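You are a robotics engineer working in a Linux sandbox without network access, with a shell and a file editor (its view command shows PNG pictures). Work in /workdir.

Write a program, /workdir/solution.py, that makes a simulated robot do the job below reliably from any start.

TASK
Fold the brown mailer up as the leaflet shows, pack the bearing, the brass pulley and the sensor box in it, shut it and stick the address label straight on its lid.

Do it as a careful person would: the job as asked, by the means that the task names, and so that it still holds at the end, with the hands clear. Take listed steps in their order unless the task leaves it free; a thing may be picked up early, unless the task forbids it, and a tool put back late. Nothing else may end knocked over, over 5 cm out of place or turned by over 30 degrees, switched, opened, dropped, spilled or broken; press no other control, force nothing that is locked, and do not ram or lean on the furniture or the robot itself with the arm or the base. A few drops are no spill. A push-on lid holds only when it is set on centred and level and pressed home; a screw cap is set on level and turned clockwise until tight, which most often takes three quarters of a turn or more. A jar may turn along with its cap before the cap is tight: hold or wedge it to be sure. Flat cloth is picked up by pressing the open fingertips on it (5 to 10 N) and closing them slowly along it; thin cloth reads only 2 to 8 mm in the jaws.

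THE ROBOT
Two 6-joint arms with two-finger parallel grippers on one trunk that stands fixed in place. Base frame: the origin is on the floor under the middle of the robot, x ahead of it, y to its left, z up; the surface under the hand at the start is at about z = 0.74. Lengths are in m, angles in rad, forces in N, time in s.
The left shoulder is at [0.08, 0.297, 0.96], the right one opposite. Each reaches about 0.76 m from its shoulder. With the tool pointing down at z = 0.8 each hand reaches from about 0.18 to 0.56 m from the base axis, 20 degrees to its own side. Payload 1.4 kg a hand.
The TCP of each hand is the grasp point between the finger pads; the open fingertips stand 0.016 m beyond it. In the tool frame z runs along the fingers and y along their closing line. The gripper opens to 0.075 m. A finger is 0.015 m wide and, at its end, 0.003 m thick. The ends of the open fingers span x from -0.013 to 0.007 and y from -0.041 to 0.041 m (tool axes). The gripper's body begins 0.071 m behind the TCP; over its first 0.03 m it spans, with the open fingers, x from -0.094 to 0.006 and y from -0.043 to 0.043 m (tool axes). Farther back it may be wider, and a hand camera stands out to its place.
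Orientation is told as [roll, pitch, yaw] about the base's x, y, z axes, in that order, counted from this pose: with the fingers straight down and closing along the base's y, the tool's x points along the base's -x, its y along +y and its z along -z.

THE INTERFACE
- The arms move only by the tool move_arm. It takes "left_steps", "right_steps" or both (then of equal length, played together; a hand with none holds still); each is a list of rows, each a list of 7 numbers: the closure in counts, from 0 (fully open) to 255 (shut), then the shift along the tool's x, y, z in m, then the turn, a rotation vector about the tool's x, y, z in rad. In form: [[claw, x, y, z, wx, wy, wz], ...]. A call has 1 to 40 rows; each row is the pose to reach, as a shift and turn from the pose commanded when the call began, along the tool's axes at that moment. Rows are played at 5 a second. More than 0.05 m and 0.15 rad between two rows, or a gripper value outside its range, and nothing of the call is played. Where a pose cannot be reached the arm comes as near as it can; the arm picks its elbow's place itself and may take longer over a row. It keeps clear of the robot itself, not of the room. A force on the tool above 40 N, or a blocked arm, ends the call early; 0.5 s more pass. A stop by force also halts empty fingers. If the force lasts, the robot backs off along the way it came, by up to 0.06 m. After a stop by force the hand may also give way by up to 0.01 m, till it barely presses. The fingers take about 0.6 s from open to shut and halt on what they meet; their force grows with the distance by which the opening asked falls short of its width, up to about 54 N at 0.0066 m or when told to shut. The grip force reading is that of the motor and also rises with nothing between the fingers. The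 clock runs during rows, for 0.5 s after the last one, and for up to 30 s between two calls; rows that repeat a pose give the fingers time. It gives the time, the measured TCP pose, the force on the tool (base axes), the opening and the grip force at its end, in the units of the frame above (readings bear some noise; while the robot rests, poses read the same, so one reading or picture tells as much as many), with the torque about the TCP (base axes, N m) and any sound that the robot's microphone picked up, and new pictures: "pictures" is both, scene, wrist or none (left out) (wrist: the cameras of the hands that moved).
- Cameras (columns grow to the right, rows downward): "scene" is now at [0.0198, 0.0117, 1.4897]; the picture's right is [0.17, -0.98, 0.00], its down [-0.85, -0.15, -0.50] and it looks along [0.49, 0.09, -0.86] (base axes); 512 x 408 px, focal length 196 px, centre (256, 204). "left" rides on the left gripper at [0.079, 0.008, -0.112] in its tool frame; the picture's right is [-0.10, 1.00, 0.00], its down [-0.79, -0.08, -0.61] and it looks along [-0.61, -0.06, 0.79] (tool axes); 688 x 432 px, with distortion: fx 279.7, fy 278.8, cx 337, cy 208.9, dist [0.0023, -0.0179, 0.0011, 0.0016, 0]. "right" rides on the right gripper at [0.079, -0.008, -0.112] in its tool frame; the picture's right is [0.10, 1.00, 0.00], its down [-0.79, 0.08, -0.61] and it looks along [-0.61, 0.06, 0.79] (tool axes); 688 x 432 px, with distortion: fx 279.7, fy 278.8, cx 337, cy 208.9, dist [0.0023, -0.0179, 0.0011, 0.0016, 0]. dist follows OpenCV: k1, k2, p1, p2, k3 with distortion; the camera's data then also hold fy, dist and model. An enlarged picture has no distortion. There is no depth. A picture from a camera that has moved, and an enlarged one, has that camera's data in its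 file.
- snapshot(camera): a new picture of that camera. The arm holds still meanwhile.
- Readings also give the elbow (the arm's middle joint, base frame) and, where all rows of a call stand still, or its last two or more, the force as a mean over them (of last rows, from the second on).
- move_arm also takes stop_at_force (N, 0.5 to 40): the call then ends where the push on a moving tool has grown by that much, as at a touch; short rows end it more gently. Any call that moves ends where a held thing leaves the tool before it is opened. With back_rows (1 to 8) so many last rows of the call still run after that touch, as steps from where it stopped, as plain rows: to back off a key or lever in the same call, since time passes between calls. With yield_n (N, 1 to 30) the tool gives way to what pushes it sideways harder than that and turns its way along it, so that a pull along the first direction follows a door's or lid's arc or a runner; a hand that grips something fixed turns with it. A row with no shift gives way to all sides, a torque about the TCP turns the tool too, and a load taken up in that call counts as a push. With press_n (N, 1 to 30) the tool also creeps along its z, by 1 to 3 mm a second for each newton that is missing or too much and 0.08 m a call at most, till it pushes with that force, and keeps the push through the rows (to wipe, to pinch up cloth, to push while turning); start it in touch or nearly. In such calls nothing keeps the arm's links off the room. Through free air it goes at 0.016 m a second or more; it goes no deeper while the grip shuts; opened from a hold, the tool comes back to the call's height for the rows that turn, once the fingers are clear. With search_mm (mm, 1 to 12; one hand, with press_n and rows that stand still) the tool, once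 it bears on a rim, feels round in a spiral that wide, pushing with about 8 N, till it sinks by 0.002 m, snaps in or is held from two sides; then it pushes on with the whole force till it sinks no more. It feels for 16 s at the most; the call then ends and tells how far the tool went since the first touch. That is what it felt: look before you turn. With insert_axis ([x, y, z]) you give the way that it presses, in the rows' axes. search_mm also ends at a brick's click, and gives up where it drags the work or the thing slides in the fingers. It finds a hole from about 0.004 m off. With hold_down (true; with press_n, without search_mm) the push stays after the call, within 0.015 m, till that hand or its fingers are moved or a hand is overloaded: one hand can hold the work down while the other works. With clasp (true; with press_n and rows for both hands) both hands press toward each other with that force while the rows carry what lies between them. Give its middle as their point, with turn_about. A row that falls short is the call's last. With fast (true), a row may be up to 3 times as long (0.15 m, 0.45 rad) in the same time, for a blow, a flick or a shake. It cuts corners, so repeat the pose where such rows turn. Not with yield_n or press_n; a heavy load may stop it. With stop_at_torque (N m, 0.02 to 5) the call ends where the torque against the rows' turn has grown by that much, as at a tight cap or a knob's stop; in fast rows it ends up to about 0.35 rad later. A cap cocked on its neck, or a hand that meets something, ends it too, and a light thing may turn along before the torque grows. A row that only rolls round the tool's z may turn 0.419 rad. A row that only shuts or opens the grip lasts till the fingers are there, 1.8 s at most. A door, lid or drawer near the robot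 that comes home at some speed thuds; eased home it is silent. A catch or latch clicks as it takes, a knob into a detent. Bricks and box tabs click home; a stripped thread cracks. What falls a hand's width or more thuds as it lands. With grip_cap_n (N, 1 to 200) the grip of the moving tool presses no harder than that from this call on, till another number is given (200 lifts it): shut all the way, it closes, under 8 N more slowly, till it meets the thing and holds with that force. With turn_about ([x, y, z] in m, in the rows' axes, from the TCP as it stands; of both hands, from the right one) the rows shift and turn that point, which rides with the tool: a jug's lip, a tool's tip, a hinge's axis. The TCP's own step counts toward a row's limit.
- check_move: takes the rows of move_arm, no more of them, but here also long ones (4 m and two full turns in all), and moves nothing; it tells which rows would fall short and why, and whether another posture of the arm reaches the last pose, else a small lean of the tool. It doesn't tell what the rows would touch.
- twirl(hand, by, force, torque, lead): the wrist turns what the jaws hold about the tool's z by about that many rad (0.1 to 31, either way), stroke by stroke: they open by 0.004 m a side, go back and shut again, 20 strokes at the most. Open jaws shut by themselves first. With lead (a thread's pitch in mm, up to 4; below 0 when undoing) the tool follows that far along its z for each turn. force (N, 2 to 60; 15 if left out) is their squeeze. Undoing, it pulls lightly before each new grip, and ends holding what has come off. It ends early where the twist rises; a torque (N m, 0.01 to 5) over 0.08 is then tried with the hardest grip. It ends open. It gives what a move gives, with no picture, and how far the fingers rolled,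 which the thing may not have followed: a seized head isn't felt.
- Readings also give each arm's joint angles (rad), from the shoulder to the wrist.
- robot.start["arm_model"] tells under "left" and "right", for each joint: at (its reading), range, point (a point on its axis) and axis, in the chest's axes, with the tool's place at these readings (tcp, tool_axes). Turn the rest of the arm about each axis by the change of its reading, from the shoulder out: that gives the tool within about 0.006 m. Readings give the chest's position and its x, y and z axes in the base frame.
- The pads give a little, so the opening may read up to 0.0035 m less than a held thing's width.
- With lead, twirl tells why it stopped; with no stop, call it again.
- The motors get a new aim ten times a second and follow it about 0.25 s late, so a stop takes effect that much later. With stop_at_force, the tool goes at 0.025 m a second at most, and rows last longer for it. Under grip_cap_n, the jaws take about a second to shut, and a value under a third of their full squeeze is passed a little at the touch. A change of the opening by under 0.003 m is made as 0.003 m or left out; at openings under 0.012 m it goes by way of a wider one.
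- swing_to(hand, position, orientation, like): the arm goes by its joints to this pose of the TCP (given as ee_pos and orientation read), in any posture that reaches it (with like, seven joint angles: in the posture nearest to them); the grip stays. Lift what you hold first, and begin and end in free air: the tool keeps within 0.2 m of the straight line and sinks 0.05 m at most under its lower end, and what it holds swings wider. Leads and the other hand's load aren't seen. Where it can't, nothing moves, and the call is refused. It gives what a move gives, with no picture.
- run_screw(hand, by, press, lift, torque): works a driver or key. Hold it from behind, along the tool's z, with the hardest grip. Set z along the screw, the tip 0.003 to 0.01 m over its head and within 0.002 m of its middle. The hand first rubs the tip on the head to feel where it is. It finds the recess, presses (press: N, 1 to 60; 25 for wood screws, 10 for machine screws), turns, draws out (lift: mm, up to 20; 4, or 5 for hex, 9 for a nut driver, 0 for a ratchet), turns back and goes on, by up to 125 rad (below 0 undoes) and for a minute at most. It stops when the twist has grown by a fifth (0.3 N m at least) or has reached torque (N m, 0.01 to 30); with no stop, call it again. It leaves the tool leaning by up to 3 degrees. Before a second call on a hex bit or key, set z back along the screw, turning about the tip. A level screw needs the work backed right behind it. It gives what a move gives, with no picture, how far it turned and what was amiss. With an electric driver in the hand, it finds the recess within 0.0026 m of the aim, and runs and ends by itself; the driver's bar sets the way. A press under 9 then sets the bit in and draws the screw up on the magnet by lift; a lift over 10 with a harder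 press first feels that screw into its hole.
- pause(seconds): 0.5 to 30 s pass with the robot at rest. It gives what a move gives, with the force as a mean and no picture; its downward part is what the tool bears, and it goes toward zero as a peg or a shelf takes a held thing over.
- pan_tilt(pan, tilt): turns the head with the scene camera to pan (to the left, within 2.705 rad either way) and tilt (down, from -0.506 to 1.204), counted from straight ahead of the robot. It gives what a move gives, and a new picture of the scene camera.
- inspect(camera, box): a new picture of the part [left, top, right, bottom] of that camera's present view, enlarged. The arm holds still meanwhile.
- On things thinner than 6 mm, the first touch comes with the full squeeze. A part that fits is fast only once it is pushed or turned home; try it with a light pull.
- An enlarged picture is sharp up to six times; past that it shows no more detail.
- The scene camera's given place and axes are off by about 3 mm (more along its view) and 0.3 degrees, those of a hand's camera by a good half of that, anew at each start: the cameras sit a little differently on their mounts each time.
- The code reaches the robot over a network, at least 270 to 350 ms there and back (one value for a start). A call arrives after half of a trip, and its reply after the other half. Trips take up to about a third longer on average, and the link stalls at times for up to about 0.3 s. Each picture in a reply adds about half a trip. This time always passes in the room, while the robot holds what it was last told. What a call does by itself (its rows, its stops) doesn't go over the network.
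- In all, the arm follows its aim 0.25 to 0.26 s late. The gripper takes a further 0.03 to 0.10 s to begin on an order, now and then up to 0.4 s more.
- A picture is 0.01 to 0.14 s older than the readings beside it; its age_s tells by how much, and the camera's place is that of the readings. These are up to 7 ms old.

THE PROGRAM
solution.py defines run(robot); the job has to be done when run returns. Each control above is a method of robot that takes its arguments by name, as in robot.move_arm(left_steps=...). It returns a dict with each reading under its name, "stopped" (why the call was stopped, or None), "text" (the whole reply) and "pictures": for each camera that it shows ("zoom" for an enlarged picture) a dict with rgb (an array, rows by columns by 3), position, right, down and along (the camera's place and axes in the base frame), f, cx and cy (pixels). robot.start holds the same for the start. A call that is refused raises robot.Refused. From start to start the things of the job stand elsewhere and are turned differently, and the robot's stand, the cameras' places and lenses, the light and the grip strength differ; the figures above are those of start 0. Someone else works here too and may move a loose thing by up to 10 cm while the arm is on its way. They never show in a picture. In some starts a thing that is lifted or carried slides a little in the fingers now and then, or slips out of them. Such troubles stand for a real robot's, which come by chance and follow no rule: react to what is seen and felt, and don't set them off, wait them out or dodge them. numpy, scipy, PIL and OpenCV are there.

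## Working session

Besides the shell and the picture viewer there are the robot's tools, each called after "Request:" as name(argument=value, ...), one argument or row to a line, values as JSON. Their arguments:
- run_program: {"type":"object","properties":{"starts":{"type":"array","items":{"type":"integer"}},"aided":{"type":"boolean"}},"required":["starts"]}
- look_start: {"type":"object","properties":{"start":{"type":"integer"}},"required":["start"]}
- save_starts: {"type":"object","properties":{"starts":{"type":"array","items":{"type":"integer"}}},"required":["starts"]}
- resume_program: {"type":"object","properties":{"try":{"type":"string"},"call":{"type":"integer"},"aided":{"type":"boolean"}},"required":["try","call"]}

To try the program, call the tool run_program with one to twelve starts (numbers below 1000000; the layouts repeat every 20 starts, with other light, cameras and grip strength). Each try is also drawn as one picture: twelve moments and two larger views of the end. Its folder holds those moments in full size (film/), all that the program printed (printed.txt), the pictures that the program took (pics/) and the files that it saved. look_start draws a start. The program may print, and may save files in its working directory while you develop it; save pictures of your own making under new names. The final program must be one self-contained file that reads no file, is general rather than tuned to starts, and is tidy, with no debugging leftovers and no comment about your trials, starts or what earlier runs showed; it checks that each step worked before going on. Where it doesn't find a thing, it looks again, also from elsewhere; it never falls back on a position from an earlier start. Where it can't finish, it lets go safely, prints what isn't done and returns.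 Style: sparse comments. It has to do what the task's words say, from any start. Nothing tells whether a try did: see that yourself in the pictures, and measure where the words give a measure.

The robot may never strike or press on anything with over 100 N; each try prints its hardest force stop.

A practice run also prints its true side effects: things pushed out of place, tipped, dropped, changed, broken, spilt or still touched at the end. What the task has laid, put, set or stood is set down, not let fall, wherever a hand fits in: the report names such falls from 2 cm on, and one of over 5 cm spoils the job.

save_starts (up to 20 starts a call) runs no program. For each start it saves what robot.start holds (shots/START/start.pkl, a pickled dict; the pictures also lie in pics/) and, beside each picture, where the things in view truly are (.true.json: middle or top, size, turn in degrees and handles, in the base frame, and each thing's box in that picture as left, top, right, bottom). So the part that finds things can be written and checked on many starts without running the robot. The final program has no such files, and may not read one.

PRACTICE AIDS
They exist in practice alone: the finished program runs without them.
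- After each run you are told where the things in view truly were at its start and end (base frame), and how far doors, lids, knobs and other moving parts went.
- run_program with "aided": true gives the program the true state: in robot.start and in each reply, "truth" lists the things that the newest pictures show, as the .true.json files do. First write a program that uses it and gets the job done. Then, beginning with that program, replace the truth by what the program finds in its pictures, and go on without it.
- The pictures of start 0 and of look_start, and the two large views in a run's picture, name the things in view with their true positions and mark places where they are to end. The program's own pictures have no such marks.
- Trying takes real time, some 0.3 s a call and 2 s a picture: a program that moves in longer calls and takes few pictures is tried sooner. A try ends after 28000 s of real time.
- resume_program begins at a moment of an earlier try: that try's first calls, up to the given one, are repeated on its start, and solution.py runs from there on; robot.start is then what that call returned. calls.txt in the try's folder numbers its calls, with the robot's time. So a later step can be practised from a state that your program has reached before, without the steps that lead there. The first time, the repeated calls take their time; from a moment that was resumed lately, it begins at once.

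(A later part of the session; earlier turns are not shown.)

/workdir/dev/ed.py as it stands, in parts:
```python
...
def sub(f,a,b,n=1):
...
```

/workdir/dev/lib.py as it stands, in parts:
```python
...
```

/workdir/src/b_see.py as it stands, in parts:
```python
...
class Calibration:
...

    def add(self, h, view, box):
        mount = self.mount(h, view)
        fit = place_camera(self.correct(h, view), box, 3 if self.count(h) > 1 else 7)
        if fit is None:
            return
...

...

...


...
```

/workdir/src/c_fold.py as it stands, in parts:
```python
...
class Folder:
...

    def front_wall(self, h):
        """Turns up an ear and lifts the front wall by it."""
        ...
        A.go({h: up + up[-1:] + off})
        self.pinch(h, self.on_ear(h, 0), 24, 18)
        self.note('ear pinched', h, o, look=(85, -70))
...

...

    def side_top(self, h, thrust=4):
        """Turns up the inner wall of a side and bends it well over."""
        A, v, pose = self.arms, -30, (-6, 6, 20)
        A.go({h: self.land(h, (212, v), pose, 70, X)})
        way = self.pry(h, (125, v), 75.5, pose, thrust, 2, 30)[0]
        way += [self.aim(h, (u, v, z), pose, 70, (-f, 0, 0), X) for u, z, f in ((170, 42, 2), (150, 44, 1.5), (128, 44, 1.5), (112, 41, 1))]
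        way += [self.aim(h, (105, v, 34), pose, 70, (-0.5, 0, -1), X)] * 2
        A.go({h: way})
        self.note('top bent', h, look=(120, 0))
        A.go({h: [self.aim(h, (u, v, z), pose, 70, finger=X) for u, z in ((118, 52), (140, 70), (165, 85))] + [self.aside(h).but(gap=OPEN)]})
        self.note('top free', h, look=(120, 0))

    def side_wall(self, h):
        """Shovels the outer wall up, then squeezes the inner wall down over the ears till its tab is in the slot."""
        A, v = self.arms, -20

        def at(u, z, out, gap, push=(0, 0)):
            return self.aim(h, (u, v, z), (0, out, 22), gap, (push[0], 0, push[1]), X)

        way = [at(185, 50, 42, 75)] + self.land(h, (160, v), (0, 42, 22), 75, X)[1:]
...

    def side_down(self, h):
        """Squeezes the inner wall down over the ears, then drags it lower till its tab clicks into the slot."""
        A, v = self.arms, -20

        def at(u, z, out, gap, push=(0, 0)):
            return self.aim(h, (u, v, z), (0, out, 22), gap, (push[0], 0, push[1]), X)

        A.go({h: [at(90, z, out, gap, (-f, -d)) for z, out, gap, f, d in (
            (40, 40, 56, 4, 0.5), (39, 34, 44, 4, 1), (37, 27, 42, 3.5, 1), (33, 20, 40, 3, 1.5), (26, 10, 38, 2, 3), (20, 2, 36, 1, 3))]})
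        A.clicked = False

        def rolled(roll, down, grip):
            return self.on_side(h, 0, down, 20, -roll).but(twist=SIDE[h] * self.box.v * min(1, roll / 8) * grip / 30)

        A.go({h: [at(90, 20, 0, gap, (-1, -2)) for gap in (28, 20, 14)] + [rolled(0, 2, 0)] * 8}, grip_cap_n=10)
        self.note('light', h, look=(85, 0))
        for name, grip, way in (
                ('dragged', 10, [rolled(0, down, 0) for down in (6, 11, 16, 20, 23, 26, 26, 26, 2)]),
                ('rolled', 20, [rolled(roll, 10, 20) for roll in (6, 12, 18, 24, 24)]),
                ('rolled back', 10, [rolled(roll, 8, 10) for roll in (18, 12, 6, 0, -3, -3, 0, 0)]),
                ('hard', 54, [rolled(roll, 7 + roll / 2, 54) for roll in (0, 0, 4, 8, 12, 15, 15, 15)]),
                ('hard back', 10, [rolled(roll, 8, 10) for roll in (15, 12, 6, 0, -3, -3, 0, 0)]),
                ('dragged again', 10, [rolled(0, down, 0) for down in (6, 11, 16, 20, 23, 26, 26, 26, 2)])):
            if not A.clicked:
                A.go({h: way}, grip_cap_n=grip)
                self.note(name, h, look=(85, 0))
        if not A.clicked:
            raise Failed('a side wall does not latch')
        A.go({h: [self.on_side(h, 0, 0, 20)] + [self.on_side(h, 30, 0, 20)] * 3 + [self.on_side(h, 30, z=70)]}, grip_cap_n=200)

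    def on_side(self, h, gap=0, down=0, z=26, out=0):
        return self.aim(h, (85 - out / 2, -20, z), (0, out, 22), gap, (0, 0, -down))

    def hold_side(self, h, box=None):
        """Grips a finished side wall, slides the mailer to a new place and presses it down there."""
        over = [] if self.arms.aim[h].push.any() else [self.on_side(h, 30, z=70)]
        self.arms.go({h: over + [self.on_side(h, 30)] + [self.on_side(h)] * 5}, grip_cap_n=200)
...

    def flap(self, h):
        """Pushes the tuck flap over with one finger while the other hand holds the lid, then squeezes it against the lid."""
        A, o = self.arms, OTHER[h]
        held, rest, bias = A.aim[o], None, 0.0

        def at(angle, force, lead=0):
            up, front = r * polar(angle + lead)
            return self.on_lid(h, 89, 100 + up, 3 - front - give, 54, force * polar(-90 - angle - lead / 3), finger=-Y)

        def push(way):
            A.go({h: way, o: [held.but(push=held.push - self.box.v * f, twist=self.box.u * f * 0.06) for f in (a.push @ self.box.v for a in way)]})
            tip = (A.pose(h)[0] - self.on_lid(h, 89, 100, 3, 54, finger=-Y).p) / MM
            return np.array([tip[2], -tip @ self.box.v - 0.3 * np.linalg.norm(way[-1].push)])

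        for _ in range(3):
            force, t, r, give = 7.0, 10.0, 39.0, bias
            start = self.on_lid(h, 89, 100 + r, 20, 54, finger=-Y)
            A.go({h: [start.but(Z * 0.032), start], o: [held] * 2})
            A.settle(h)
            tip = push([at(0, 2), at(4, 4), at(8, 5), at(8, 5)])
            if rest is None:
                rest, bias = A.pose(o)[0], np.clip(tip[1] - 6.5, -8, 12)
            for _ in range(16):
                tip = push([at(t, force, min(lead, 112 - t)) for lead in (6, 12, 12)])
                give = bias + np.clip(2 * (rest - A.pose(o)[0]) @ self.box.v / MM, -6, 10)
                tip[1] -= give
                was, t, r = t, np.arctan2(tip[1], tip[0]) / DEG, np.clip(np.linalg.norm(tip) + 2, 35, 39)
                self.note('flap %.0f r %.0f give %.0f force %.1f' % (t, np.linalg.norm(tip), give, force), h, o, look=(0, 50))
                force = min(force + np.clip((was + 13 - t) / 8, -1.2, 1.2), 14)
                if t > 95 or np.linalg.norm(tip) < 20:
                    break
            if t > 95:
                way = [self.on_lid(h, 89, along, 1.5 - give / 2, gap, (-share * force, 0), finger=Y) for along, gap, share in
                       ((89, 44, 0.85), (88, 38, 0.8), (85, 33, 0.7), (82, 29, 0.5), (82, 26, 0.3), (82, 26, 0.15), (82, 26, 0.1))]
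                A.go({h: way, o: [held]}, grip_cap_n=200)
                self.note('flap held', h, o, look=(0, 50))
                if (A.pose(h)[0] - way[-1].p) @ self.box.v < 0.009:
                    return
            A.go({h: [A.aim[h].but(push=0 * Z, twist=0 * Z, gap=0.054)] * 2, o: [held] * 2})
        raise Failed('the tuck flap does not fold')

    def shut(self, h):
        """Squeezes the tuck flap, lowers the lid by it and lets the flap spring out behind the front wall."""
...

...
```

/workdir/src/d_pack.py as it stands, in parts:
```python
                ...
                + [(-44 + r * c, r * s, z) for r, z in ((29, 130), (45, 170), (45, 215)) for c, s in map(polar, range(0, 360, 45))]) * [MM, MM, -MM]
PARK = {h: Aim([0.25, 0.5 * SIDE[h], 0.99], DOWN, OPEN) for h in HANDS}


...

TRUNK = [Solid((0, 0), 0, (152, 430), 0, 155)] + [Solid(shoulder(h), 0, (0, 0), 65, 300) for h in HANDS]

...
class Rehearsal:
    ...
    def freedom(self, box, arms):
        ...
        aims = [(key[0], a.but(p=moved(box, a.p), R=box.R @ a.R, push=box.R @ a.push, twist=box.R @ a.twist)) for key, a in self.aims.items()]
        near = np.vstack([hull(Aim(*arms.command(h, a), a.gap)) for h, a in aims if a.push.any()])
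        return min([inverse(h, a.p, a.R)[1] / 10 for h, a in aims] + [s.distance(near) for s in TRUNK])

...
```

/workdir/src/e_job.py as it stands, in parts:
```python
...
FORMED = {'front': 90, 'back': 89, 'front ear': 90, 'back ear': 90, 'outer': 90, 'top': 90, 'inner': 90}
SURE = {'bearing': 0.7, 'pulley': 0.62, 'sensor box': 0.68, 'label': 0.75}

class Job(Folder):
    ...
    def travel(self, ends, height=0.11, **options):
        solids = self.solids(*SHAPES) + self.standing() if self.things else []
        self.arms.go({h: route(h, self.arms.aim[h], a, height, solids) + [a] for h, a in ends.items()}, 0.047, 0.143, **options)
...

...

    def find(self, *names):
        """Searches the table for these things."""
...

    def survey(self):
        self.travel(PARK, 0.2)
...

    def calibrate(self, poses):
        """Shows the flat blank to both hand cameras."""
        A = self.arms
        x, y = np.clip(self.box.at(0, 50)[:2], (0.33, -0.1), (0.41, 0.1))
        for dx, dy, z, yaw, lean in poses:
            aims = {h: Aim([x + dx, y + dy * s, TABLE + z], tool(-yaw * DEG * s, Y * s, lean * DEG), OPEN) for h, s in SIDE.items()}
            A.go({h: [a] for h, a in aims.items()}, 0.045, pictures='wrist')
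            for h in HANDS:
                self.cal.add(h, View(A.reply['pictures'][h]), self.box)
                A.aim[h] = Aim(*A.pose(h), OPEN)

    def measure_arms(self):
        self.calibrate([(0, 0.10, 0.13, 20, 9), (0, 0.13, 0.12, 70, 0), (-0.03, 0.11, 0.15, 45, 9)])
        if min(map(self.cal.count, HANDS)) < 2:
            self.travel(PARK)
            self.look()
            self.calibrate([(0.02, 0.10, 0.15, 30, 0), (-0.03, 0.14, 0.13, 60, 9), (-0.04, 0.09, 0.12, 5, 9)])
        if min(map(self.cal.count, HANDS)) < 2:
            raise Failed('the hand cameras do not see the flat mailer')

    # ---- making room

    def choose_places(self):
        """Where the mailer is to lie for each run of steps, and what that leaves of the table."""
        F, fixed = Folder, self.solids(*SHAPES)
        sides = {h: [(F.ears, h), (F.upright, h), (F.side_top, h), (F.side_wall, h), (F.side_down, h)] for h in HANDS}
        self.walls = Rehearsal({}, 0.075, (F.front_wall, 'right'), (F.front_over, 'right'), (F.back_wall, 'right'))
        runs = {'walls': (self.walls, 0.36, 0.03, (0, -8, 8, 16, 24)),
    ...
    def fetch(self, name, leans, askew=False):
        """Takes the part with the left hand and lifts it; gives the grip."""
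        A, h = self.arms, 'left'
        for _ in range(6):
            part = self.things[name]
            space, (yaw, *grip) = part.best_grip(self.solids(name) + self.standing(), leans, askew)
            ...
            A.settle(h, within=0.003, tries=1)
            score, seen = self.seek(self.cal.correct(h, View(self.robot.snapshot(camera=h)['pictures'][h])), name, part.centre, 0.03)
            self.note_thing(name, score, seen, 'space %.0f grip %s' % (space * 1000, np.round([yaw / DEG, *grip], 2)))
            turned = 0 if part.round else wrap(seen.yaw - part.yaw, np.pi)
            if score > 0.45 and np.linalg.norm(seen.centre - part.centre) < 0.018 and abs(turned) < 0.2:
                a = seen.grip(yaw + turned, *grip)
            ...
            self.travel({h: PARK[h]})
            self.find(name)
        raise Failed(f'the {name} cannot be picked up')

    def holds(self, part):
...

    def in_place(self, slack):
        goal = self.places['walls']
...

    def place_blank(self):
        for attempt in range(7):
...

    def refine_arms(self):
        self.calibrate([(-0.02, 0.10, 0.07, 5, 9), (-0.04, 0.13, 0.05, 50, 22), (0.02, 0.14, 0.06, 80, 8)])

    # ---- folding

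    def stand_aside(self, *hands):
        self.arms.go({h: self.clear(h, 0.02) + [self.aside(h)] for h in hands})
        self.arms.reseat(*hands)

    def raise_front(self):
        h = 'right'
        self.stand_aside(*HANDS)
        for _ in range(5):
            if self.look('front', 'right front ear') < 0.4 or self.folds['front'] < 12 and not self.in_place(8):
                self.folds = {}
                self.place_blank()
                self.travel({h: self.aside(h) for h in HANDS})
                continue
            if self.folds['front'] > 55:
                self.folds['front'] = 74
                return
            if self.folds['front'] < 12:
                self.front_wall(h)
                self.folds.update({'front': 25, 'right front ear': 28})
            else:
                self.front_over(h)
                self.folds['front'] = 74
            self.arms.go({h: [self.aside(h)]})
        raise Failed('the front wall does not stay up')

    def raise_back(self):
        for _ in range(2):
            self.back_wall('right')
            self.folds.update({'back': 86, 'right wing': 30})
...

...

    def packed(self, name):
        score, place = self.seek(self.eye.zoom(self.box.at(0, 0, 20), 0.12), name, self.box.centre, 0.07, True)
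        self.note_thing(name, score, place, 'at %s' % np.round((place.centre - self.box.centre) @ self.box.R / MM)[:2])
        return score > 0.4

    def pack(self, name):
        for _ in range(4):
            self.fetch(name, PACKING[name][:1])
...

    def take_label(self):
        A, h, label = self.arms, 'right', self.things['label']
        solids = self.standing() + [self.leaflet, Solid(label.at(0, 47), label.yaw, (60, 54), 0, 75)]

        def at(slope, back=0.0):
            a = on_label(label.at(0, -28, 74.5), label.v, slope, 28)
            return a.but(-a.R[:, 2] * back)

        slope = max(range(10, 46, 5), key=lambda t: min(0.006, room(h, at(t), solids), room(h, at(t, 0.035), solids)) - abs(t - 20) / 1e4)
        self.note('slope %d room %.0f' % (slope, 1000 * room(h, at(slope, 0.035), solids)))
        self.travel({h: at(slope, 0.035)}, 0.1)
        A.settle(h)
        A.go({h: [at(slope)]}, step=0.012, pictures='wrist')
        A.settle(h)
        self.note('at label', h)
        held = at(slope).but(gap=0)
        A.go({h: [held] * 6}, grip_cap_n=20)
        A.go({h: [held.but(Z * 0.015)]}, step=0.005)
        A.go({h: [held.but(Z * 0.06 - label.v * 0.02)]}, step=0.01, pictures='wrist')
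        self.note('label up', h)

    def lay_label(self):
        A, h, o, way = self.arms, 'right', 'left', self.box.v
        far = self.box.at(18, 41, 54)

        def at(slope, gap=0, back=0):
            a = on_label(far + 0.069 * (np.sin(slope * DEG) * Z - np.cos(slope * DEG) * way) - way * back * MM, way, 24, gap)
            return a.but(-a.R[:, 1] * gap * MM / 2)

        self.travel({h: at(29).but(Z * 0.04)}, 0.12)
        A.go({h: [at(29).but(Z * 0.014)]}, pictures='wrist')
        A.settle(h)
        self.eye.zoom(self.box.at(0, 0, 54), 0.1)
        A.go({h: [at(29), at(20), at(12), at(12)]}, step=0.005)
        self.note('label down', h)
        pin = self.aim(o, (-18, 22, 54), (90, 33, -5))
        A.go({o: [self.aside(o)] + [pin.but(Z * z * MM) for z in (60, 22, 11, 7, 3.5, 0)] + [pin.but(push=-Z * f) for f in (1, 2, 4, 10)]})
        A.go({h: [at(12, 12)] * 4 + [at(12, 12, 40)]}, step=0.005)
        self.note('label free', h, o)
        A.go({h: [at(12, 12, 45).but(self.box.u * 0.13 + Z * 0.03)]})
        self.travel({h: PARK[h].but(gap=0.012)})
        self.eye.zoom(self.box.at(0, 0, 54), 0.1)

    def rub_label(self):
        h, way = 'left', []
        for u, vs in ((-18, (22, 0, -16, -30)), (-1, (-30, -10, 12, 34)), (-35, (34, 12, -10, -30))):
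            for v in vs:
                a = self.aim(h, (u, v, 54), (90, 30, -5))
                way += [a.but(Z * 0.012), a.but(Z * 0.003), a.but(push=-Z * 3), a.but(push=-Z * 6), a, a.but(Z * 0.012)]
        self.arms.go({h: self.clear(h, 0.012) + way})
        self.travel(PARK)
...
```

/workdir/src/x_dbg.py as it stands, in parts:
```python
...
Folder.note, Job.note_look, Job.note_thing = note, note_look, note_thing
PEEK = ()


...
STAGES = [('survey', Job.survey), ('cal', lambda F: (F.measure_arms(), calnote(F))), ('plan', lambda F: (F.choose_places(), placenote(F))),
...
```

View /tmp/m.png

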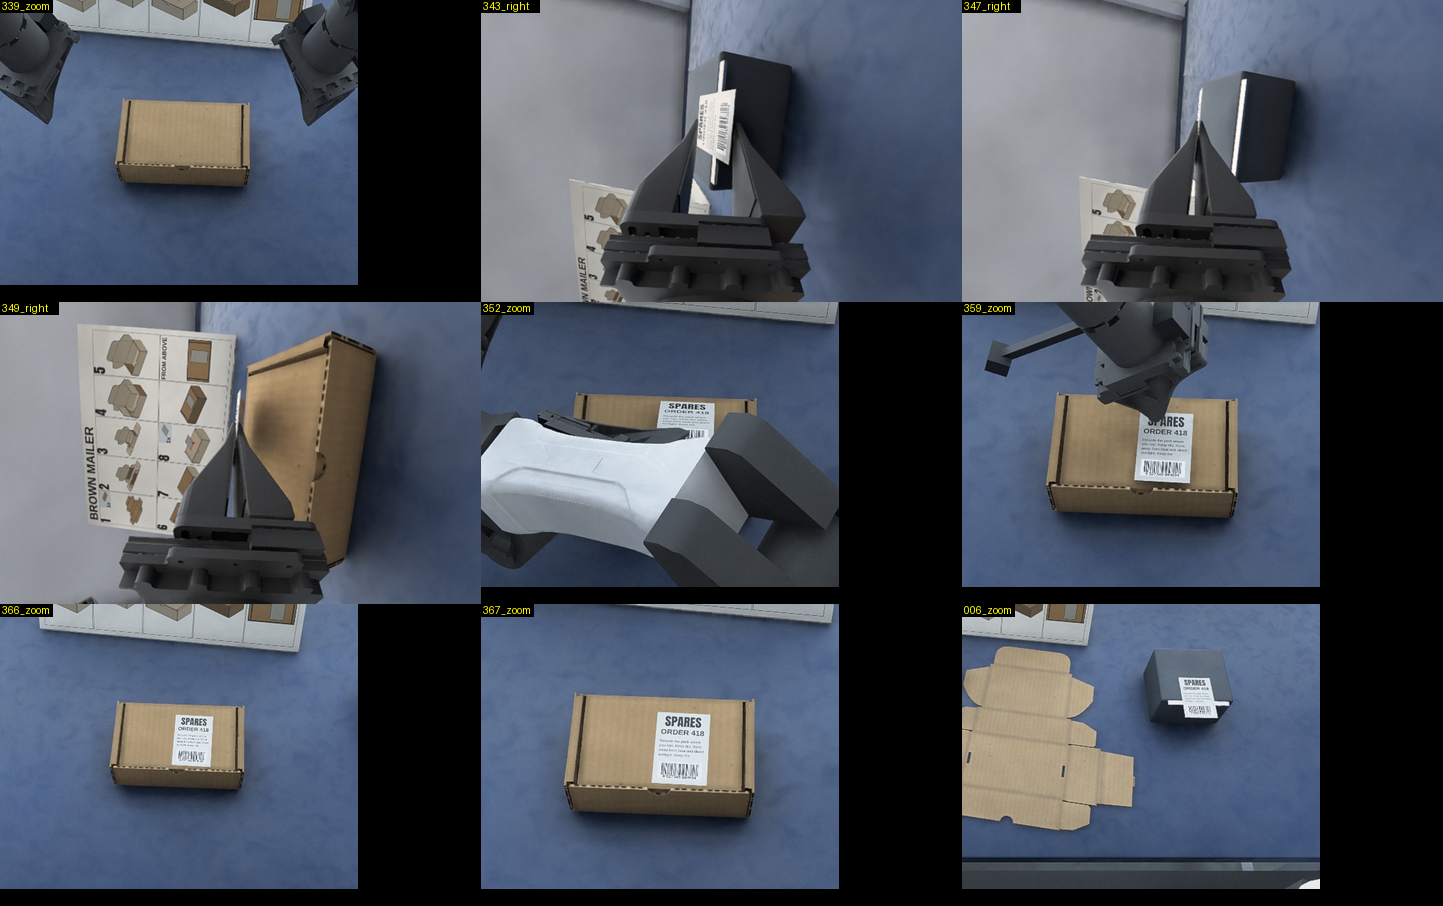

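```bash
cd /workdir && cp -r src src_old5 && cat > /tmp/e.py <<'E'
exec(open('/workdir/dev/ed.py').read())
# --- front wall with the ear already up
between(C,"    def front_wall(self, h):","        self.pinch(h, self.on_ear(h, 0)",'''    def front_wall(self, h, flat=True):
        """Turns up an ear, if it is still flat, and lifts the front wall by it."""
        A, o = self.arms, OTHER[h]
        pose = (-5, 7, -7)
        A.go({h: [self.aside(h)] + flat * self.land(h, (144, -72), pose, 70, X), o: self.hold(o, 36, -24, (58, 34, -4), 21)})
        if flat:
            up, off = self.pry(h, (85, -72), 48.3, pose, 6, 3, 48)
            A.go({h: up + up[-1:] + off})
''')
# --- side
between(C,"    def side_top(self, h, thrust=4):","        A.go({h: [self.aim(h, (u, v, z), pose, 70, finger=X) for u, z in ((118",'''    def side_top(self, h, thrust=4):
        """Turns up the inner wall of a side and bends it well over; on a high arc the outer of its two creases gives."""
        A, v, pose = self.arms, -30, (-6, 6, 20)
        A.go({h: self.land(h, (212, v), pose, 70, X)})
        if not HIGH:  #DBG
            way = self.pry(h, (125, v), 75.5, pose, thrust, 2, 30)[0]  #DBG
            way += [self.aim(h, (u, v, z), pose, 70, (-f, 0, 0), X) for u, z, f in ((170, 42, 2), (150, 44, 1.5), (128, 44, 1.5), (112, 41, 1))]  #DBG
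        else:  #DBG
          way = self.pry(h, (125, v), 75.5, pose, thrust, 2, 18)[0]
          way += [self.aim(h, (u, v, z), (-6, out, 20), 70, (-f, 0, 0), X) for u, z, out, f in (
            (192, 35, 8, 3), (184, 47, 10, 2.7), (173, 56, 11, 2.5), (160, 60, 11, 2.2), (145, 56, 10, 2), (128, 48, 8, 1.5), (112, 41, 6, 1))]
        way += [self.aim(h, (105, v, 34), pose, 70, (-0.5, 0, -1), X)] * 2
        if STEPWISE and isinstance(A, Arms):  #DBG
            for a in way[:-2]:  #DBG
                A.go({h: [a]}); self.note('arc', h, look=(120, 0))  #DBG
            way = way[-2:]  #DBG
        A.go({h: way})
        self.note('top bent', h, look=(120, 0))
''')
between(C,"    def side_down(self, h):","    def on_side(self",'''    def side_down(self, h):
        """Squeezes the inner wall down over the ears, then rolls and drags it lower till its tab clicks into the slot."""
        A = self.arms

        def at(z, out, gap, inward, down):
            return self.aim(h, (90, -20, z), (0, out, 22), gap, (-inward, 0, -down), X)

        def rolled(roll, down, grip):
            return self.on_side(h, 0, down, 20, -roll).but(twist=SIDE[h] * self.box.v * min(1, roll / 8) * grip / 30)

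        def there_and_back(most, grip):
            return ((grip, [rolled(roll, 7 + roll / 3, grip) for roll in (0, *span(0, most, 5), most, most)]),
                    (10, [rolled(roll, 8, 10) for roll in (*span(most, 0, 6), -3, -3, 0, 0)]))

        strokes = [(10, [at(20, 0, gap, 1, 2) for gap in (28, 20, 14)] + [rolled(0, 2, 0)] * 8),
                   *there_and_back(22 if h == 'right' else 13, 20), *there_and_back(14, 54),
                   (10, [rolled(0, down, 0) for down in (6, 11, 16, 20, 23, 26, 26, 26, 2)])]
        A.go({h: [at(40, 40, 56, 4, 0.5), at(39, 34, 44, 4, 1)]})
        A.clicked = False
        for ridge in (0, 24, 30, 30):
            if ridge:
                A.go({h: [at(22, 8, 20, 1, 1), at(27, 22, 26, 3, 1), at(32, 40, 27, 3, 1)]}, grip_cap_n=200)
                self.note('tilted', h, look=(85, 0))
                A.go({h: [at(31, 40, 24, 2, down) for down in (3, 8, ridge, ridge)]})
                self.note('ridge', h, look=(85, 0))
                A.go({h: [at(33, 38, 28, 3, 1)]})
            A.go({h: [at(37, 27, 42, 3.5, 1), at(33, 20, 40, 3, 1.5), at(26, 10, 38, 2, 3), at(20, 2, 36, 1, 3)]})
            for k, (grip, way) in enumerate(strokes):
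                A.go({h: way}, grip_cap_n=grip)
                self.note('stroke %d' % k, h, look=(85, 0))
                if A.clicked:
                    A.go({h: [self.on_side(h, 0, 0, 20)] + [self.on_side(h, 30, 0, 20)] * 3 + [self.on_side(h, 30, z=70)]}, grip_cap_n=200)
                    return
        raise Failed('a side wall does not latch')

''')
between(C,"    def flap(self, h):","    def shut(self, h):",'''    def flap(self, h):
        """Pushes the tuck flap over with one finger while the other hand holds the lid, then squeezes it against the lid."""
        A, o = self.arms, OTHER[h]
        held, rest, bias = A.aim[o], None, 0.0

        def at(angle, radius, force=0.0, toward=0.0, gap=54):
            up, front = radius * polar(angle)
            return self.on_lid(h, 89, 100 + up, 3 - front - give, gap, force * polar(-90 - toward), finger=-Y)

        def push(way):
            A.go({h: way, o: [held.but(push=held.push - self.box.v * f, twist=self.box.u * f * 0.06) for f in (a.push @ self.box.v for a in way)]})
            tip = (A.pose(h)[0] - self.on_lid(h, 89, 100, 3, 54, finger=-Y).p) / MM
            return np.array([tip[2], -tip @ self.box.v - 0.3 * np.linalg.norm(way[-1].push)])

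        for attempt in range(5):
            give, r = bias, 35.0
            start = self.on_lid(h, 89, 138, 20, 54, finger=-Y)
            A.go({h: [start.but(Z * 0.032), start], o: [held] * 2})
            A.settle(h)
            if attempt:
                tip = push([at(a, r, 1.5, a) for a in (0, 15, 30, 40, 40)])
                t, force = np.arctan2(tip[1] - bias, tip[0]) / DEG, 4.5
            else:
                tip = push([at(a, 38, f, a) for a, f in ((0, 2), (4, 4), (8, 5), (8, 5))])
                t, force, rest, bias = 10.0, 7.0, A.pose(o)[0], np.clip(tip[1] - 6.5, -8, 12)
                give, r = bias, 38.0
            for _ in range(20):
                tip = push([at(min(t + lead, 112), r, force, min(t + 18, 100)) for lead in (6, 12, 12)])
                give = bias + np.clip(2 * (rest - A.pose(o)[0]) @ self.box.v / MM, -6, 10)
                tip[1] -= give
                was, t, reach = t, np.arctan2(tip[1], tip[0]) / DEG, np.linalg.norm(tip)
                self.note('flap %.0f r %.0f give %.0f force %.1f' % (t, reach, give, force), h, o, look=(0, 50))
                r, force = np.clip(reach + 2, 36, 40), min(force + np.clip((was + 12 - t) / 8, -1.5, 0.8), 14)
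                if t > 95 or not 18 < reach < 43:
                    break
            if t > 95 and reach < 43:
                way = [self.on_lid(h, 89, along, 1.5 - give / 2, gap, (-share * force, 0), finger=Y) for along, gap, share in
                       ((89, 44, 0.85), (88, 38, 0.8), (85, 33, 0.7), (82, 29, 0.5), (82, 26, 0.3), (82, 26, 0.15), (82, 26, 0.1))]
                A.go({h: way, o: [held]}, grip_cap_n=200)
                self.note('flap held', h, o, look=(0, 50))
                if (A.pose(h)[0] - way[-1].p) @ self.box.v < 0.009 and A.gap(h) < 0.03:
                    return
            way = [at(a, 60, gap=74) for a in span(np.clip(t, 40, 100), 20, 20)]
            A.go({h: way[:1] + way, o: [held]})
        raise Failed('the tuck flap does not fold')

''')
# --- planner
sub(D,"TRUNK = [Solid((0, 0), 0, (152, 430), 0, 155)]","TRUNK = [Solid((0, 0), 0, (154, 430), 0, 155)]")
sub(D,"for h, a in aims if a.push.any()])","for h, a in aims])")
# --- job
sub(E,"SURE = {'bearing': 0.7, 'pulley': 0.62, 'sensor box': 0.68, 'label': 0.75}","SURE = {'bearing': 0.62, 'pulley': 0.76, 'sensor box': 0.68, 'label': 0.75}")
between(E,"    def find(self, *names):","    def survey(self):",'''    def search(self, names):
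        """The best matches for these things on the table; one near the thing's last place is trusted more."""
        best = dict.fromkeys(names, (0, None))
        for name in self.things.keys() & names:
            centre = self.things[name].centre
            score, place = self.seek(self.eye.zoom(centre, 0.1), name, centre, 0.02)
            best[name] = score + 0.1, place
        for x, y, radius in ((0.45, 0.24, 0.29), (0.45, -0.26, 0.29), (0.33, 0.25, 0.2), (0.6, 0.25, 0.2), (0.45, 0, 0.2), (0.42, 0.47, 0.2)):
            missing = [name for name in names if best[name][0] < SURE[name] + 0.06]
            if missing:
                view = self.eye.zoom(np.array([x, y, TABLE]), radius)
            for name in missing:
                best[name] = max(best[name], self.seek(view, name, np.array([x, y]), radius), key=lambda b: b[0])
        return best

    def find(self, *names):
        """Finds these things, if need be with the hands swung farther out of the way."""
        best = self.search(names)
        if any(best[name][0] < SURE[name] for name in names):
            self.travel(WIDE, 0.2)
            best = self.search(names)
            self.travel(PARK, 0.2)
        for name, (score, place) in best.items():
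            self.note_thing(name, score, place)
            if score < SURE[name] - 0.05:
                raise Failed(f'the {name} cannot be found')
            self.things[name] = place

''')
sub(D,"PARK = {h: Aim([0.25, 0.5 * SIDE[h], 0.99], DOWN, OPEN) for h in HANDS}","""PARK = {h: Aim([0.25, 0.5 * SIDE[h], 0.99], DOWN, OPEN) for h in HANDS}
WIDE = {h: Aim([0.12, 0.58 * SIDE[h], 0.99], tool(0.5 * SIDE[h]), OPEN) for h in HANDS}""")
sub(E,"if self.things else []","if 'label' in self.things else []")
between(E,"    def calibrate(self, poses):","    # ---- making room",'''    def calibrate(self, poses):
        """Shows the flat blank to both hand cameras; the pictures count only if it has stayed where it was."""
        A, box, shots = self.arms, self.box, []
        x, y = np.clip(box.at(0, 50)[:2], (0.33, -0.1), (0.41, 0.1))
        for dx, dy, z, yaw, lean in poses:
            aims = {h: Aim([x + dx, y + dy * s, TABLE + z], tool(-yaw * DEG * s, Y * s, lean * DEG), OPEN) for h, s in SIDE.items()}
            A.go({h: [a] for h, a in aims.items()}, 0.045, pictures='wrist')
            views = {h: View(A.reply['pictures'][h]) for h in HANDS}
            shots += [(self.cal.mount(h, view), view) for h, view in views.items()]
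        self.travel(PARK)
        if self.look() < 0.4:
            self.find_mailer()
        if np.linalg.norm(self.box.at(0, 200) - box.at(0, 200)) + np.linalg.norm(self.box.centre - box.centre) < 0.006:
            for shot in shots:
                self.cal.add(*shot, box)
            A.aim = {h: Aim(*A.pose(h), OPEN) for h in HANDS}

    def measure_arms(self):
        usual = [(0, 0.10, 0.13, 20, 9), (0, 0.13, 0.12, 70, 0), (-0.03, 0.11, 0.15, 45, 9)]
        other = [(0.02, 0.10, 0.15, 30, 0), (-0.03, 0.14, 0.13, 60, 9), (-0.04, 0.09, 0.12, 5, 9)]
        for poses in (usual, other, usual):
            self.calibrate(poses)
            if min(map(self.cal.count, HANDS)) >= 2:
                return
        raise Failed('the hand cameras do not see the flat mailer')

''')
between(B,"    def add(self, h, view, box):","        if fit is None:",'''    def add(self, mount, view, box):
        view.at, view.R = self.camera(*mount, self.x)
        fit = place_camera(view, box, 3 if self.count(mount[0]) > 1 else 7)
''')
between(E,"    def refine_arms(self):","    # ---- folding",'''    def refine_arms(self):
        """Measures the arms once more, low down where they are to work."""
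        shots = len(self.cal.shots)
        for _ in range(2):
            if len(self.cal.shots) == shots:
                self.calibrate([(-0.02, 0.10, 0.07, 5, 9), (-0.04, 0.13, 0.05, 50, 22), (0.02, 0.14, 0.06, 80, 8)])
                self.place_blank(2)

''')
between(E,"    def place_blank(self):","    def refine_arms",'''    def place_blank(self, slack=0):
        for attempt in range(7):
            if self.in_place(slack + attempt):
                return
            self.slide_blank()
            self.watch_blank()
        raise Failed('the flat mailer cannot be slid into place')

''')
sub(E,'''        self.travel(PARK)
        if self.look() < 0.4:
            self.find_mailer()
        if np.linalg''','''        self.watch_blank()
        if np.linalg''')
sub(E,"    def in_place(self, slack):",'''    def watch_blank(self):
        self.travel(PARK)
        if self.look() < 0.4:
            self.find_mailer()

    def in_place(self, slack):''')
sub(E,'''            self.travel(PARK)
            self.find(*PACKING)
''','''            self.watch_blank()
            self.find(*PACKING)
''')
between(E,"    def raise_front(self):","    def raise_back",'''    def raise_front(self):
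        h = 'right'
        self.travel({h: self.aside(h) for h in HANDS})
        for _ in range(8):
            if self.look('front', 'right front ear') < 0.4 or self.folds['front'] < 12 and not self.in_place(7):
                self.folds = {}
                self.watch_blank()
                self.place_blank()
                self.travel({h: self.aside(h) for h in HANDS})
                continue
            if self.folds['front'] > 55:
                self.folds['front'] = 74
                return
            if self.folds['front'] < 12:
                self.front_wall(h, self.folds['right front ear'] < 22)
                self.folds.update({'front': 25, 'right front ear': 28})
            else:
                self.front_over(h)
                self.folds['front'] = 74
            self.arms.go({h: [self.aside(h)]})
            self.arms.reseat(h)
        raise Failed('the front wall does not stay up')

''')
sub(E,'''        A, h = self.arms, 'left'
        for _ in range(6):
            part = self.things[name]''','''        A, h, near = self.arms, 'left', 0.018
        for _ in range(6):
            part = self.things[name]''')
sub(E,"name, part.centre, 0.03)","name, part.centre, 0.035)")
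sub(E,"np.linalg.norm(seen.centre - part.centre) < 0.018 and","np.linalg.norm(seen.centre - part.centre) < near and")
sub(E,'''            self.find(name)
        raise Failed(f'the {name} cannot be picked up')''','''            self.find(name)
            near = 0.036 if np.linalg.norm(self.things[name].centre - part.centre) < 0.005 else 0.018
        raise Failed(f'the {name} cannot be picked up')''')
between(E,"    def packed(self, name):","    def pack(self",'''    def packed(self, name):
        goal = self.box.at(*PACKING[name][-1])
        score, place = self.seek(self.eye.zoom(self.box.at(0, 0, 20), 0.12), name, goal, 0.02, True)
        self.note_thing(name, score, place, 'at %s' % np.round((place.centre - self.box.centre) @ self.box.R / MM)[:2])
        return score > 0.38

''')
between(E,"    def take_label(self):","        held = at(slope).but(gap=0)",'''    def take_label(self):
        A, h = self.arms, 'right'

        def at(slope, back=0.0):
            a = on_label(label.at(0, -28, 74.5), label.v, slope, 28)
            return a.but(-a.R[:, 2] * back)

        label = None
        for _ in range(3):
            self.travel(PARK)
            self.find('label')
            stayed, label = label and np.linalg.norm(label.centre - self.things['label'].centre) < 0.003, self.things['label']
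            solids = self.standing() + [self.leaflet, Solid(label.at(0, 47), label.yaw, (60, 54), 0, 75)]
            slope = max(range(10, 46, 5), key=lambda t: min(0.006, room(h, at(t), solids), room(h, at(t, 0.035), solids)) - abs(t - 20) / 1e4)
            self.note('slope %d room %.0f' % (slope, 1000 * room(h, at(slope, 0.035), solids)))
            self.travel({h: at(slope, 0.035)}, 0.1)
            A.settle(h)
            score, seen = self.seek(self.eye.zoom(label.centre, 0.1), 'label', label.centre, 0.012)
            self.note_thing('label', score, seen)
            if stayed or score > 0.5 and np.linalg.norm(seen.centre - label.centre) < 0.004:
                break
        A.go({h: [at(slope)]}, step=0.012)
        A.settle(h)
        self.note('at label', h)
''')
sub(E,"A.go({h: [held.but(Z * 0.06 - label.v * 0.02)]}, step=0.01, pictures='wrist')","A.go({h: [held.but(Z * 0.06 - label.v * 0.02)]}, step=0.01)")
between(E,"    def lay_label(self):","    def rub_label",'''    def lay_label(self):
        """Lays the label's far end on the lid, pins it there and draws the fingers off; False if the jaws came empty."""
        A, h, o, way = self.arms, 'right', 'left', self.box.v
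        far = self.box.at(18, 41, 54)

        def at(slope, gap=0, back=0):
            a = on_label(far + 0.069 * (np.sin(slope * DEG) * Z - np.cos(slope * DEG) * way) - way * back * MM, way, 24, gap)
            return a.but(-a.R[:, 1] * gap * MM / 2)

        self.travel({h: at(29).but(Z * 0.04)}, 0.12)
        A.go({h: [at(29).but(Z * 0.014)]})
        A.settle(h)
        view = self.eye.zoom(self.box.at(0, 0, 54), 0.1)
        bare = view.plan(view.brown, self.box.at(18, 25, 75), 0.008, 0.002).mean()
        self.note('bare %.2f' % bare)
        if bare > 0.3:
            return False
        A.go({h: [at(29), at(20), at(12), at(12)]}, step=0.005)
        self.note('label down', h)
        pin = self.aim(o, (-18, 22, 54), (90, 33, -5))
        self.travel({o: self.aim(o, (170, 45, 130), (90, 33, -5))})
        A.go({o: [pin.but(Z * z * MM) for z in (60, 22, 11, 7, 3.5, 0)] + [pin.but(push=-Z * f) for f in (1, 2, 4, 10)]})
        A.go({h: [at(12, 12)] * 4 + [at(12, 12, 40)]}, step=0.005)
        self.note('label free', h, o)
        A.go({h: [at(12, 12, 45).but(self.box.u * 0.13 + Z * 0.03)]})
        self.travel({h: PARK[h].but(gap=0.012)})
        return True

''')
sub(XD,"PEEK = ()","PEEK = ()\nHIGH, STEPWISE = True, False")
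sub(XD,"('blank', Job.place_blank)","('blank', Job.place_blank)")
E
python3 /tmp/e.py && ./mk side1 'HIGH=False;PEEK=("top bent","stroke","tilted","ridge")' && cd dev && python3 - <<'E'
exec(open('/workdir/dev/lib.py').read())
exec(open('/workdir/src/c_fold.py').read()); exec(open('/workdir/src/d_pack.py').read())
print([inverse(h,WIDE[h].p,WIDE[h].R) for h in HANDS], inverse('left',PARK['left'].p,DOWN))
f=Folder(None,Box((0.447,0.017),-90*DEG)); a=f.aim('left',(170,45,130),(90,33,-5)); print(inverse('left',a.p,a.R))
E
```

```text
[(array([-1.2542896 ,  0.17518089,  1.53118167,  1.4352301 ,  0.        ,  0.7542896 ]), np.float64(0.10076990031622102)), (array([-1.2542896 ,  0.17518089,  1.53118167,  1.4352301 ,  0.        , -0.7542896 ]), np.float64(0.10076990031622102))] (array([-0.70721683,  0.14006117,  1.57210173,  1.42942976,  0.        ,  0.70721683]), np.float64(0.10657024491882416))
(array([ 0.11358078,  0.74875863,  1.17977238,  1.22638407, -0.57993865,  1.46119073]), np.float64(0.3096159310177591))
```

Request:
resume_program(
  try="088_start65",
  call=145,
  aided=true,
)

```text
start 65: the program ran to its end; ended at 577 s after 87 calls; force stops 1, the hardest at 40 N; side effects: spares box front is still touched; spares box right side is still touched; spares box right roll is still touched; spares box right front ear is still touched; spares box right inner is still touched; picture: runs/089_start65/film.png
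truly, at the start (base frame, m): brown mailer middle [0.458, -0.097, 0.741], turned -55.0 degrees; bearing middle [0.674, 0.143, 0.749], turned -14.0 degrees; brown mailer inside top [0.461, -0.095, 0.743], turned -55.0 degrees; brass pulley middle [0.557, 0.192, 0.753], turned 25.0 degrees; sensor box middle [0.469, 0.202, 0.753], turned -81.0 degrees; address label middle [0.599, -0.495, 0.815], turned -60.0 degrees; brown mailer front wall middle [0.394, -0.141, 0.741], turned to 0.0 degrees (shut 90.0, open 0.0); brown mailer right front ear middle [0.456, -0.229, 0.741], turned to -0.0 degrees (shut 90.0, open 0.0); brown mailer left front ear middle [0.334, -0.052, 0.741], turned to -0.0 degrees (shut 90.0, open 0.0); brown mailer right outer wall middle [0.523, -0.191, 0.741], turned to -0.0 degrees (shut 90.0, open 0.0); brown mailer left outer wall middle [0.392, -0.002, 0.741], turned to -0.0 degrees (shut 90.0, open 0.0); brown mailer right wall top middle [0.54, -0.216, 0.741], turned to -0.0 degrees (shut 90.0, open 0.0); brown mailer left wall top middle [0.375, 0.022, 0.741], turned to -0.0 degrees (shut 90.0, open 0.0); brown mailer right inner wall middle [0.557, -0.24, 0.741], turned to -0.0 degrees (shut 90.0, open 0.0); brown mailer back wall middle [0.522, -0.052, 0.741], turned to -0.0 degrees (shut 90.0, open 0.0); brown mailer left inner wall middle [0.359, 0.046, 0.741], turned to -0.0 degrees (shut 90.0, open 0.0)
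truly, at the end (base frame, m): brown mailer middle [0.419, 0.043, 0.741], turned -87.0 degrees; brown mailer inside top [0.423, 0.043, 0.743], turned -87.0 degrees; brass pulley middle [0.43, 0.418, 0.753], turned 24.0 degrees; sensor box middle [0.508, 0.32, 0.753], turned 0.0 degrees; address label middle [0.599, -0.495, 0.815], turned -60.0 degrees; brown mailer right front ear middle [0.391, -0.036, 0.768], turned to 111.1 degrees (shut 90.0, open 0.0); brown mailer left front ear middle [0.36, 0.147, 0.766], turned to -1.1 degrees (shut 90.0, open 0.0); brown mailer right wall top middle [0.424, -0.054, 0.797], turned to 16.4 degrees (shut 90.0, open 0.0); brown mailer right outer wall middle [0.424, -0.05, 0.768], turned to 80.0 degrees (shut 90.0, open 0.0); brown mailer right inner wall middle [0.424, -0.052, 0.826], turned to -3.0 degrees (shut 90.0, open 0.0); brown mailer front wall middle [0.366, 0.04, 0.768], turned to 86.5 degrees (shut 90.0, open 0.0); brown mailer left outer wall middle [0.413, 0.158, 0.742], turned to 1.1 degrees (shut 90.0, open 0.0); brown mailer right back ear middle [0.458, -0.041, 0.771], turned to 88.3 degrees (shut 90.0, open 0.0); brown mailer left wall top middle [0.412, 0.187, 0.743], turned to 0.9 degrees (shut 90.0, open 0.0); brown mailer left back ear middle [0.475, 0.153, 0.765], turned to -12.1 degrees (shut 90.0, open 0.0); brown mailer left inner wall middle [0.41, 0.216, 0.744], turned to 0.2 degrees (shut 90.0, open 0.0)
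truly, parts that move: brown mailer front wall turns from 90 (shut) to 0 (open) degrees: 0 at the start, 0 to 137.4 on the way, 86.5 at the end; brown mailer right front ear turns from 90 (shut) to 0 (open) degrees: -0 at the start, -4.1 to 170.8 on the way, 111.1 at the end; brown mailer left front ear turns from 90 (shut) to 0 (open) degrees: -0 at the start, -2.3 to 0.5 on the way, -1.1 at the end; brown mailer right outer wall turns from 90 (shut) to 0 (open) degrees: -0 at the start, -0.1 to 92.3 on the way, 80 at the end; brown mailer left outer wall turns from 90 (shut) to 0 (open) degrees: -0 at the start, -0.1 to 3.3 on the way, 1.1 at the end; brown mailer right wall top turns from 90 (shut) to 0 (open) degrees: -0 at the start, -0 to 115.9 on the way, 16.4 at the end; brown mailer left wall top turns from 90 (shut) to 0 (open) degrees: -0 at the start, -0 to 1.2 on the way, 0.9 at the end; brown mailer right inner wall turns from 90 (shut) to 0 (open) degrees: -0 at the start, -13 to 22.7 on the way, -3 at the end
```

```bash
cd /workdir; ./lg 089 '' | sed -E 's/ (bw|fw|rw|lw|tf|lid|rfe|lfe|rbe|lbe|lww|rww|rlw)=-?[0-9.]+//g' | cut -c1-170
```

```text
## 089_start65
resumed ears1 mismatch 0.0005
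147 [417] edge: r(162 -25 10) e(-4 2 -3) g70 F(3 0 -2) l(60 -57 27) e(3 4 -2) g2 F(1 -1 18)
148 [421] top bent: r(69 -27 36) e(-2 1 -4) g70 F(2 -1 1) riw=2.8 rwt=4.0
150 [424] top free: r(164 -18 107) e(-1 2 -3) g73 F(0 -2 -1)
151 look (414 29 -90) seen 0.71 err(-3 -1 0.2) right top=-15 | riw=2.8 rwt=4.0
153 [433] edge: r(159 -24 12) e(-6 3 -1) g71 F(4 3 -1) l(60 -57 27) e(3 4 -3) g2 F(1 -1 18)
154 [436] top bent: r(75 -23 38) e(4 4 -2) g70 F(2 0 2) riw=22 row=2.0 rwt=116
156 [439] top free: r(164 -17 109) e(-1 3 -2) g75 F(3 -6 -1)
157 look (414 29 -90) seen 0.68 err(-3 -1 0.3) right top=45 | riw=10 rwt=60
159 [449] side up: r(92 -14 50) e(32 10 -15) g75 F(13 -1 4)
!! stopped in row 6 (right hand): the held thing left the tool; the commanded pose is now the 5 of 6 []
163 [458] stroke 0: r(118 -15 17) e(33 5 -2) g17 F(6 2 3) riw=9 row=19 rwt=84
!! stopped in row 7 (right hand): the held thing left the tool; the commanded pose is now the 6 of 9 []
166 [464] stroke 1: r(127 -33 7) e(31 -13 -13) g3 F(4 2 7) riw=12 rwt=106
168 [467] stroke 2: r(128 -32 7) e(43 -12 -13) g3 F(7 0 7) riw=6 rwt=93
170 [470] stroke 3: r(130 -33 8) e(38 -13 -13) g2 F(-2 5 7) riw=8 rwt=105
172 [473] stroke 4: r(128 -32 7) e(43 -12 -13) g3 F(8 0 6) riw=6 rwt=93
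174 [477] stroke 5: r(128 -32 5) e(43 -12 -15) g3 F(7 1 0) riw=3.4 rwt=96
176 [480] tilted: r(117 -29 12) e(38 -8 -29) g27 F(11 0 2) riw=8 rwt=80
!! stopped in row 2 (right hand): the held thing left the tool; the commanded pose is now the 1 of 7 []
179 [485] ridge: r(106 -39 6) e(25 -18 -33) g25 F(3 1 13) riw=6 row=22 rwt=50
183 [493] stroke 0: r(95 -24 17) e(10 -4 -3) g26 F(2 1 4) riw=11 row=52 rwt=56
185 [496] stroke 1: r(92 -25 22) e(-4 -5 2) g25 F(0 0 16) riw=11 row=70 rwt=56
187 [499] stroke 2: r(96 -26 16) e(11 -6 -4) g25 F(3 -1 8) riw=11 row=51 rwt=56
189 [502] stroke 3: r(81 -27 32) e(-11 -7 12) g6 F(-4 -1 18) riw=-13 row=92 rwt=29
191 [505] stroke 4: r(84 -25 30) e(-1 -5 11) g6 F(3 -4 17) riw=-12 row=78 rwt=28
193 [509] stroke 5: r(85 -24 31) e(0 -4 12) g6 F(0 -3 9) riw=-11 row=78 rwt=28
195 [512] tilted: r(78 -26 35) e(-1 -5 -6) g26 F(0 2 -1) riw=-5 row=66 rwt=14
197 [516] ridge: r(101 -56 2) e(20 -35 -38) g24 F(2 3 24) riw=2.2 row=31 rwt=48
201 [524] stroke 0: r(96 -33 21) e(11 -13 2) g21 F(2 -1 8) row=54 rwt=44
203 [527] stroke 1: r(99 -41 26) e(3 -21 6) g20 F(14 -2 22) row=55 rwt=73
205 [530] stroke 2: r(106 -40 22) e(21 -20 2) g20 F(5 -2 15) row=38 rwt=73
207 [533] stroke 3: r(78 -37 41) e(-14 -17 21) g4 F(-4 -5 25) riw=-6 row=92 rwt=17
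209 [536] stroke 4: r(79 -31 29) e(-6 -11 9) g3 F(3 -4 15) riw=-5 row=86 rwt=10
211 [540] stroke 5: r(79 -30 30) e(-6 -10 10) g3 F(1 -2 10) riw=-5 row=85 rwt=11
213 [543] tilted: r(78 -30 35) e(-2 -8 -6) g26 F(0 2 -1) riw=-3.6 row=66 rwt=12
!! stopped in row 5 (right hand): the force on the tool passed its limit at 40 N (the reading 4 of 8 []
216 [549] ridge: r(102 -56 4) e(22 -35 -36) g24 F(1 2 19) riw=2.0 row=33 rwt=42
220 [557] stroke 0: r(97 -37 22) e(12 -17 2) g19 F(2 -2 8) riw=2.0 row=57 rwt=44
222 [560] stroke 1: r(98 -42 28) e(2 -22 7) g18 F(11 -2 23) row=58 rwt=62
224 [563] stroke 2: r(106 -41 22) e(21 -21 3) g19 F(6 -3 16) row=41 rwt=67
226 [566] stroke 3: r(89 -39 40) e(-3 -19 19) g7 F(-2 -5 25) riw=-6 row=80 rwt=34
228 [569] stroke 4: r(82 -35 32) e(-3 -15 12) g5 F(3 -2 19) riw=-3.5 row=81 rwt=15
230 [573] stroke 5: r(82 -35 31) e(-3 -15 11) g5 F(4 -5 10) riw=-3.0 row=80 rwt=16
FAILED a side wall does not latch
```

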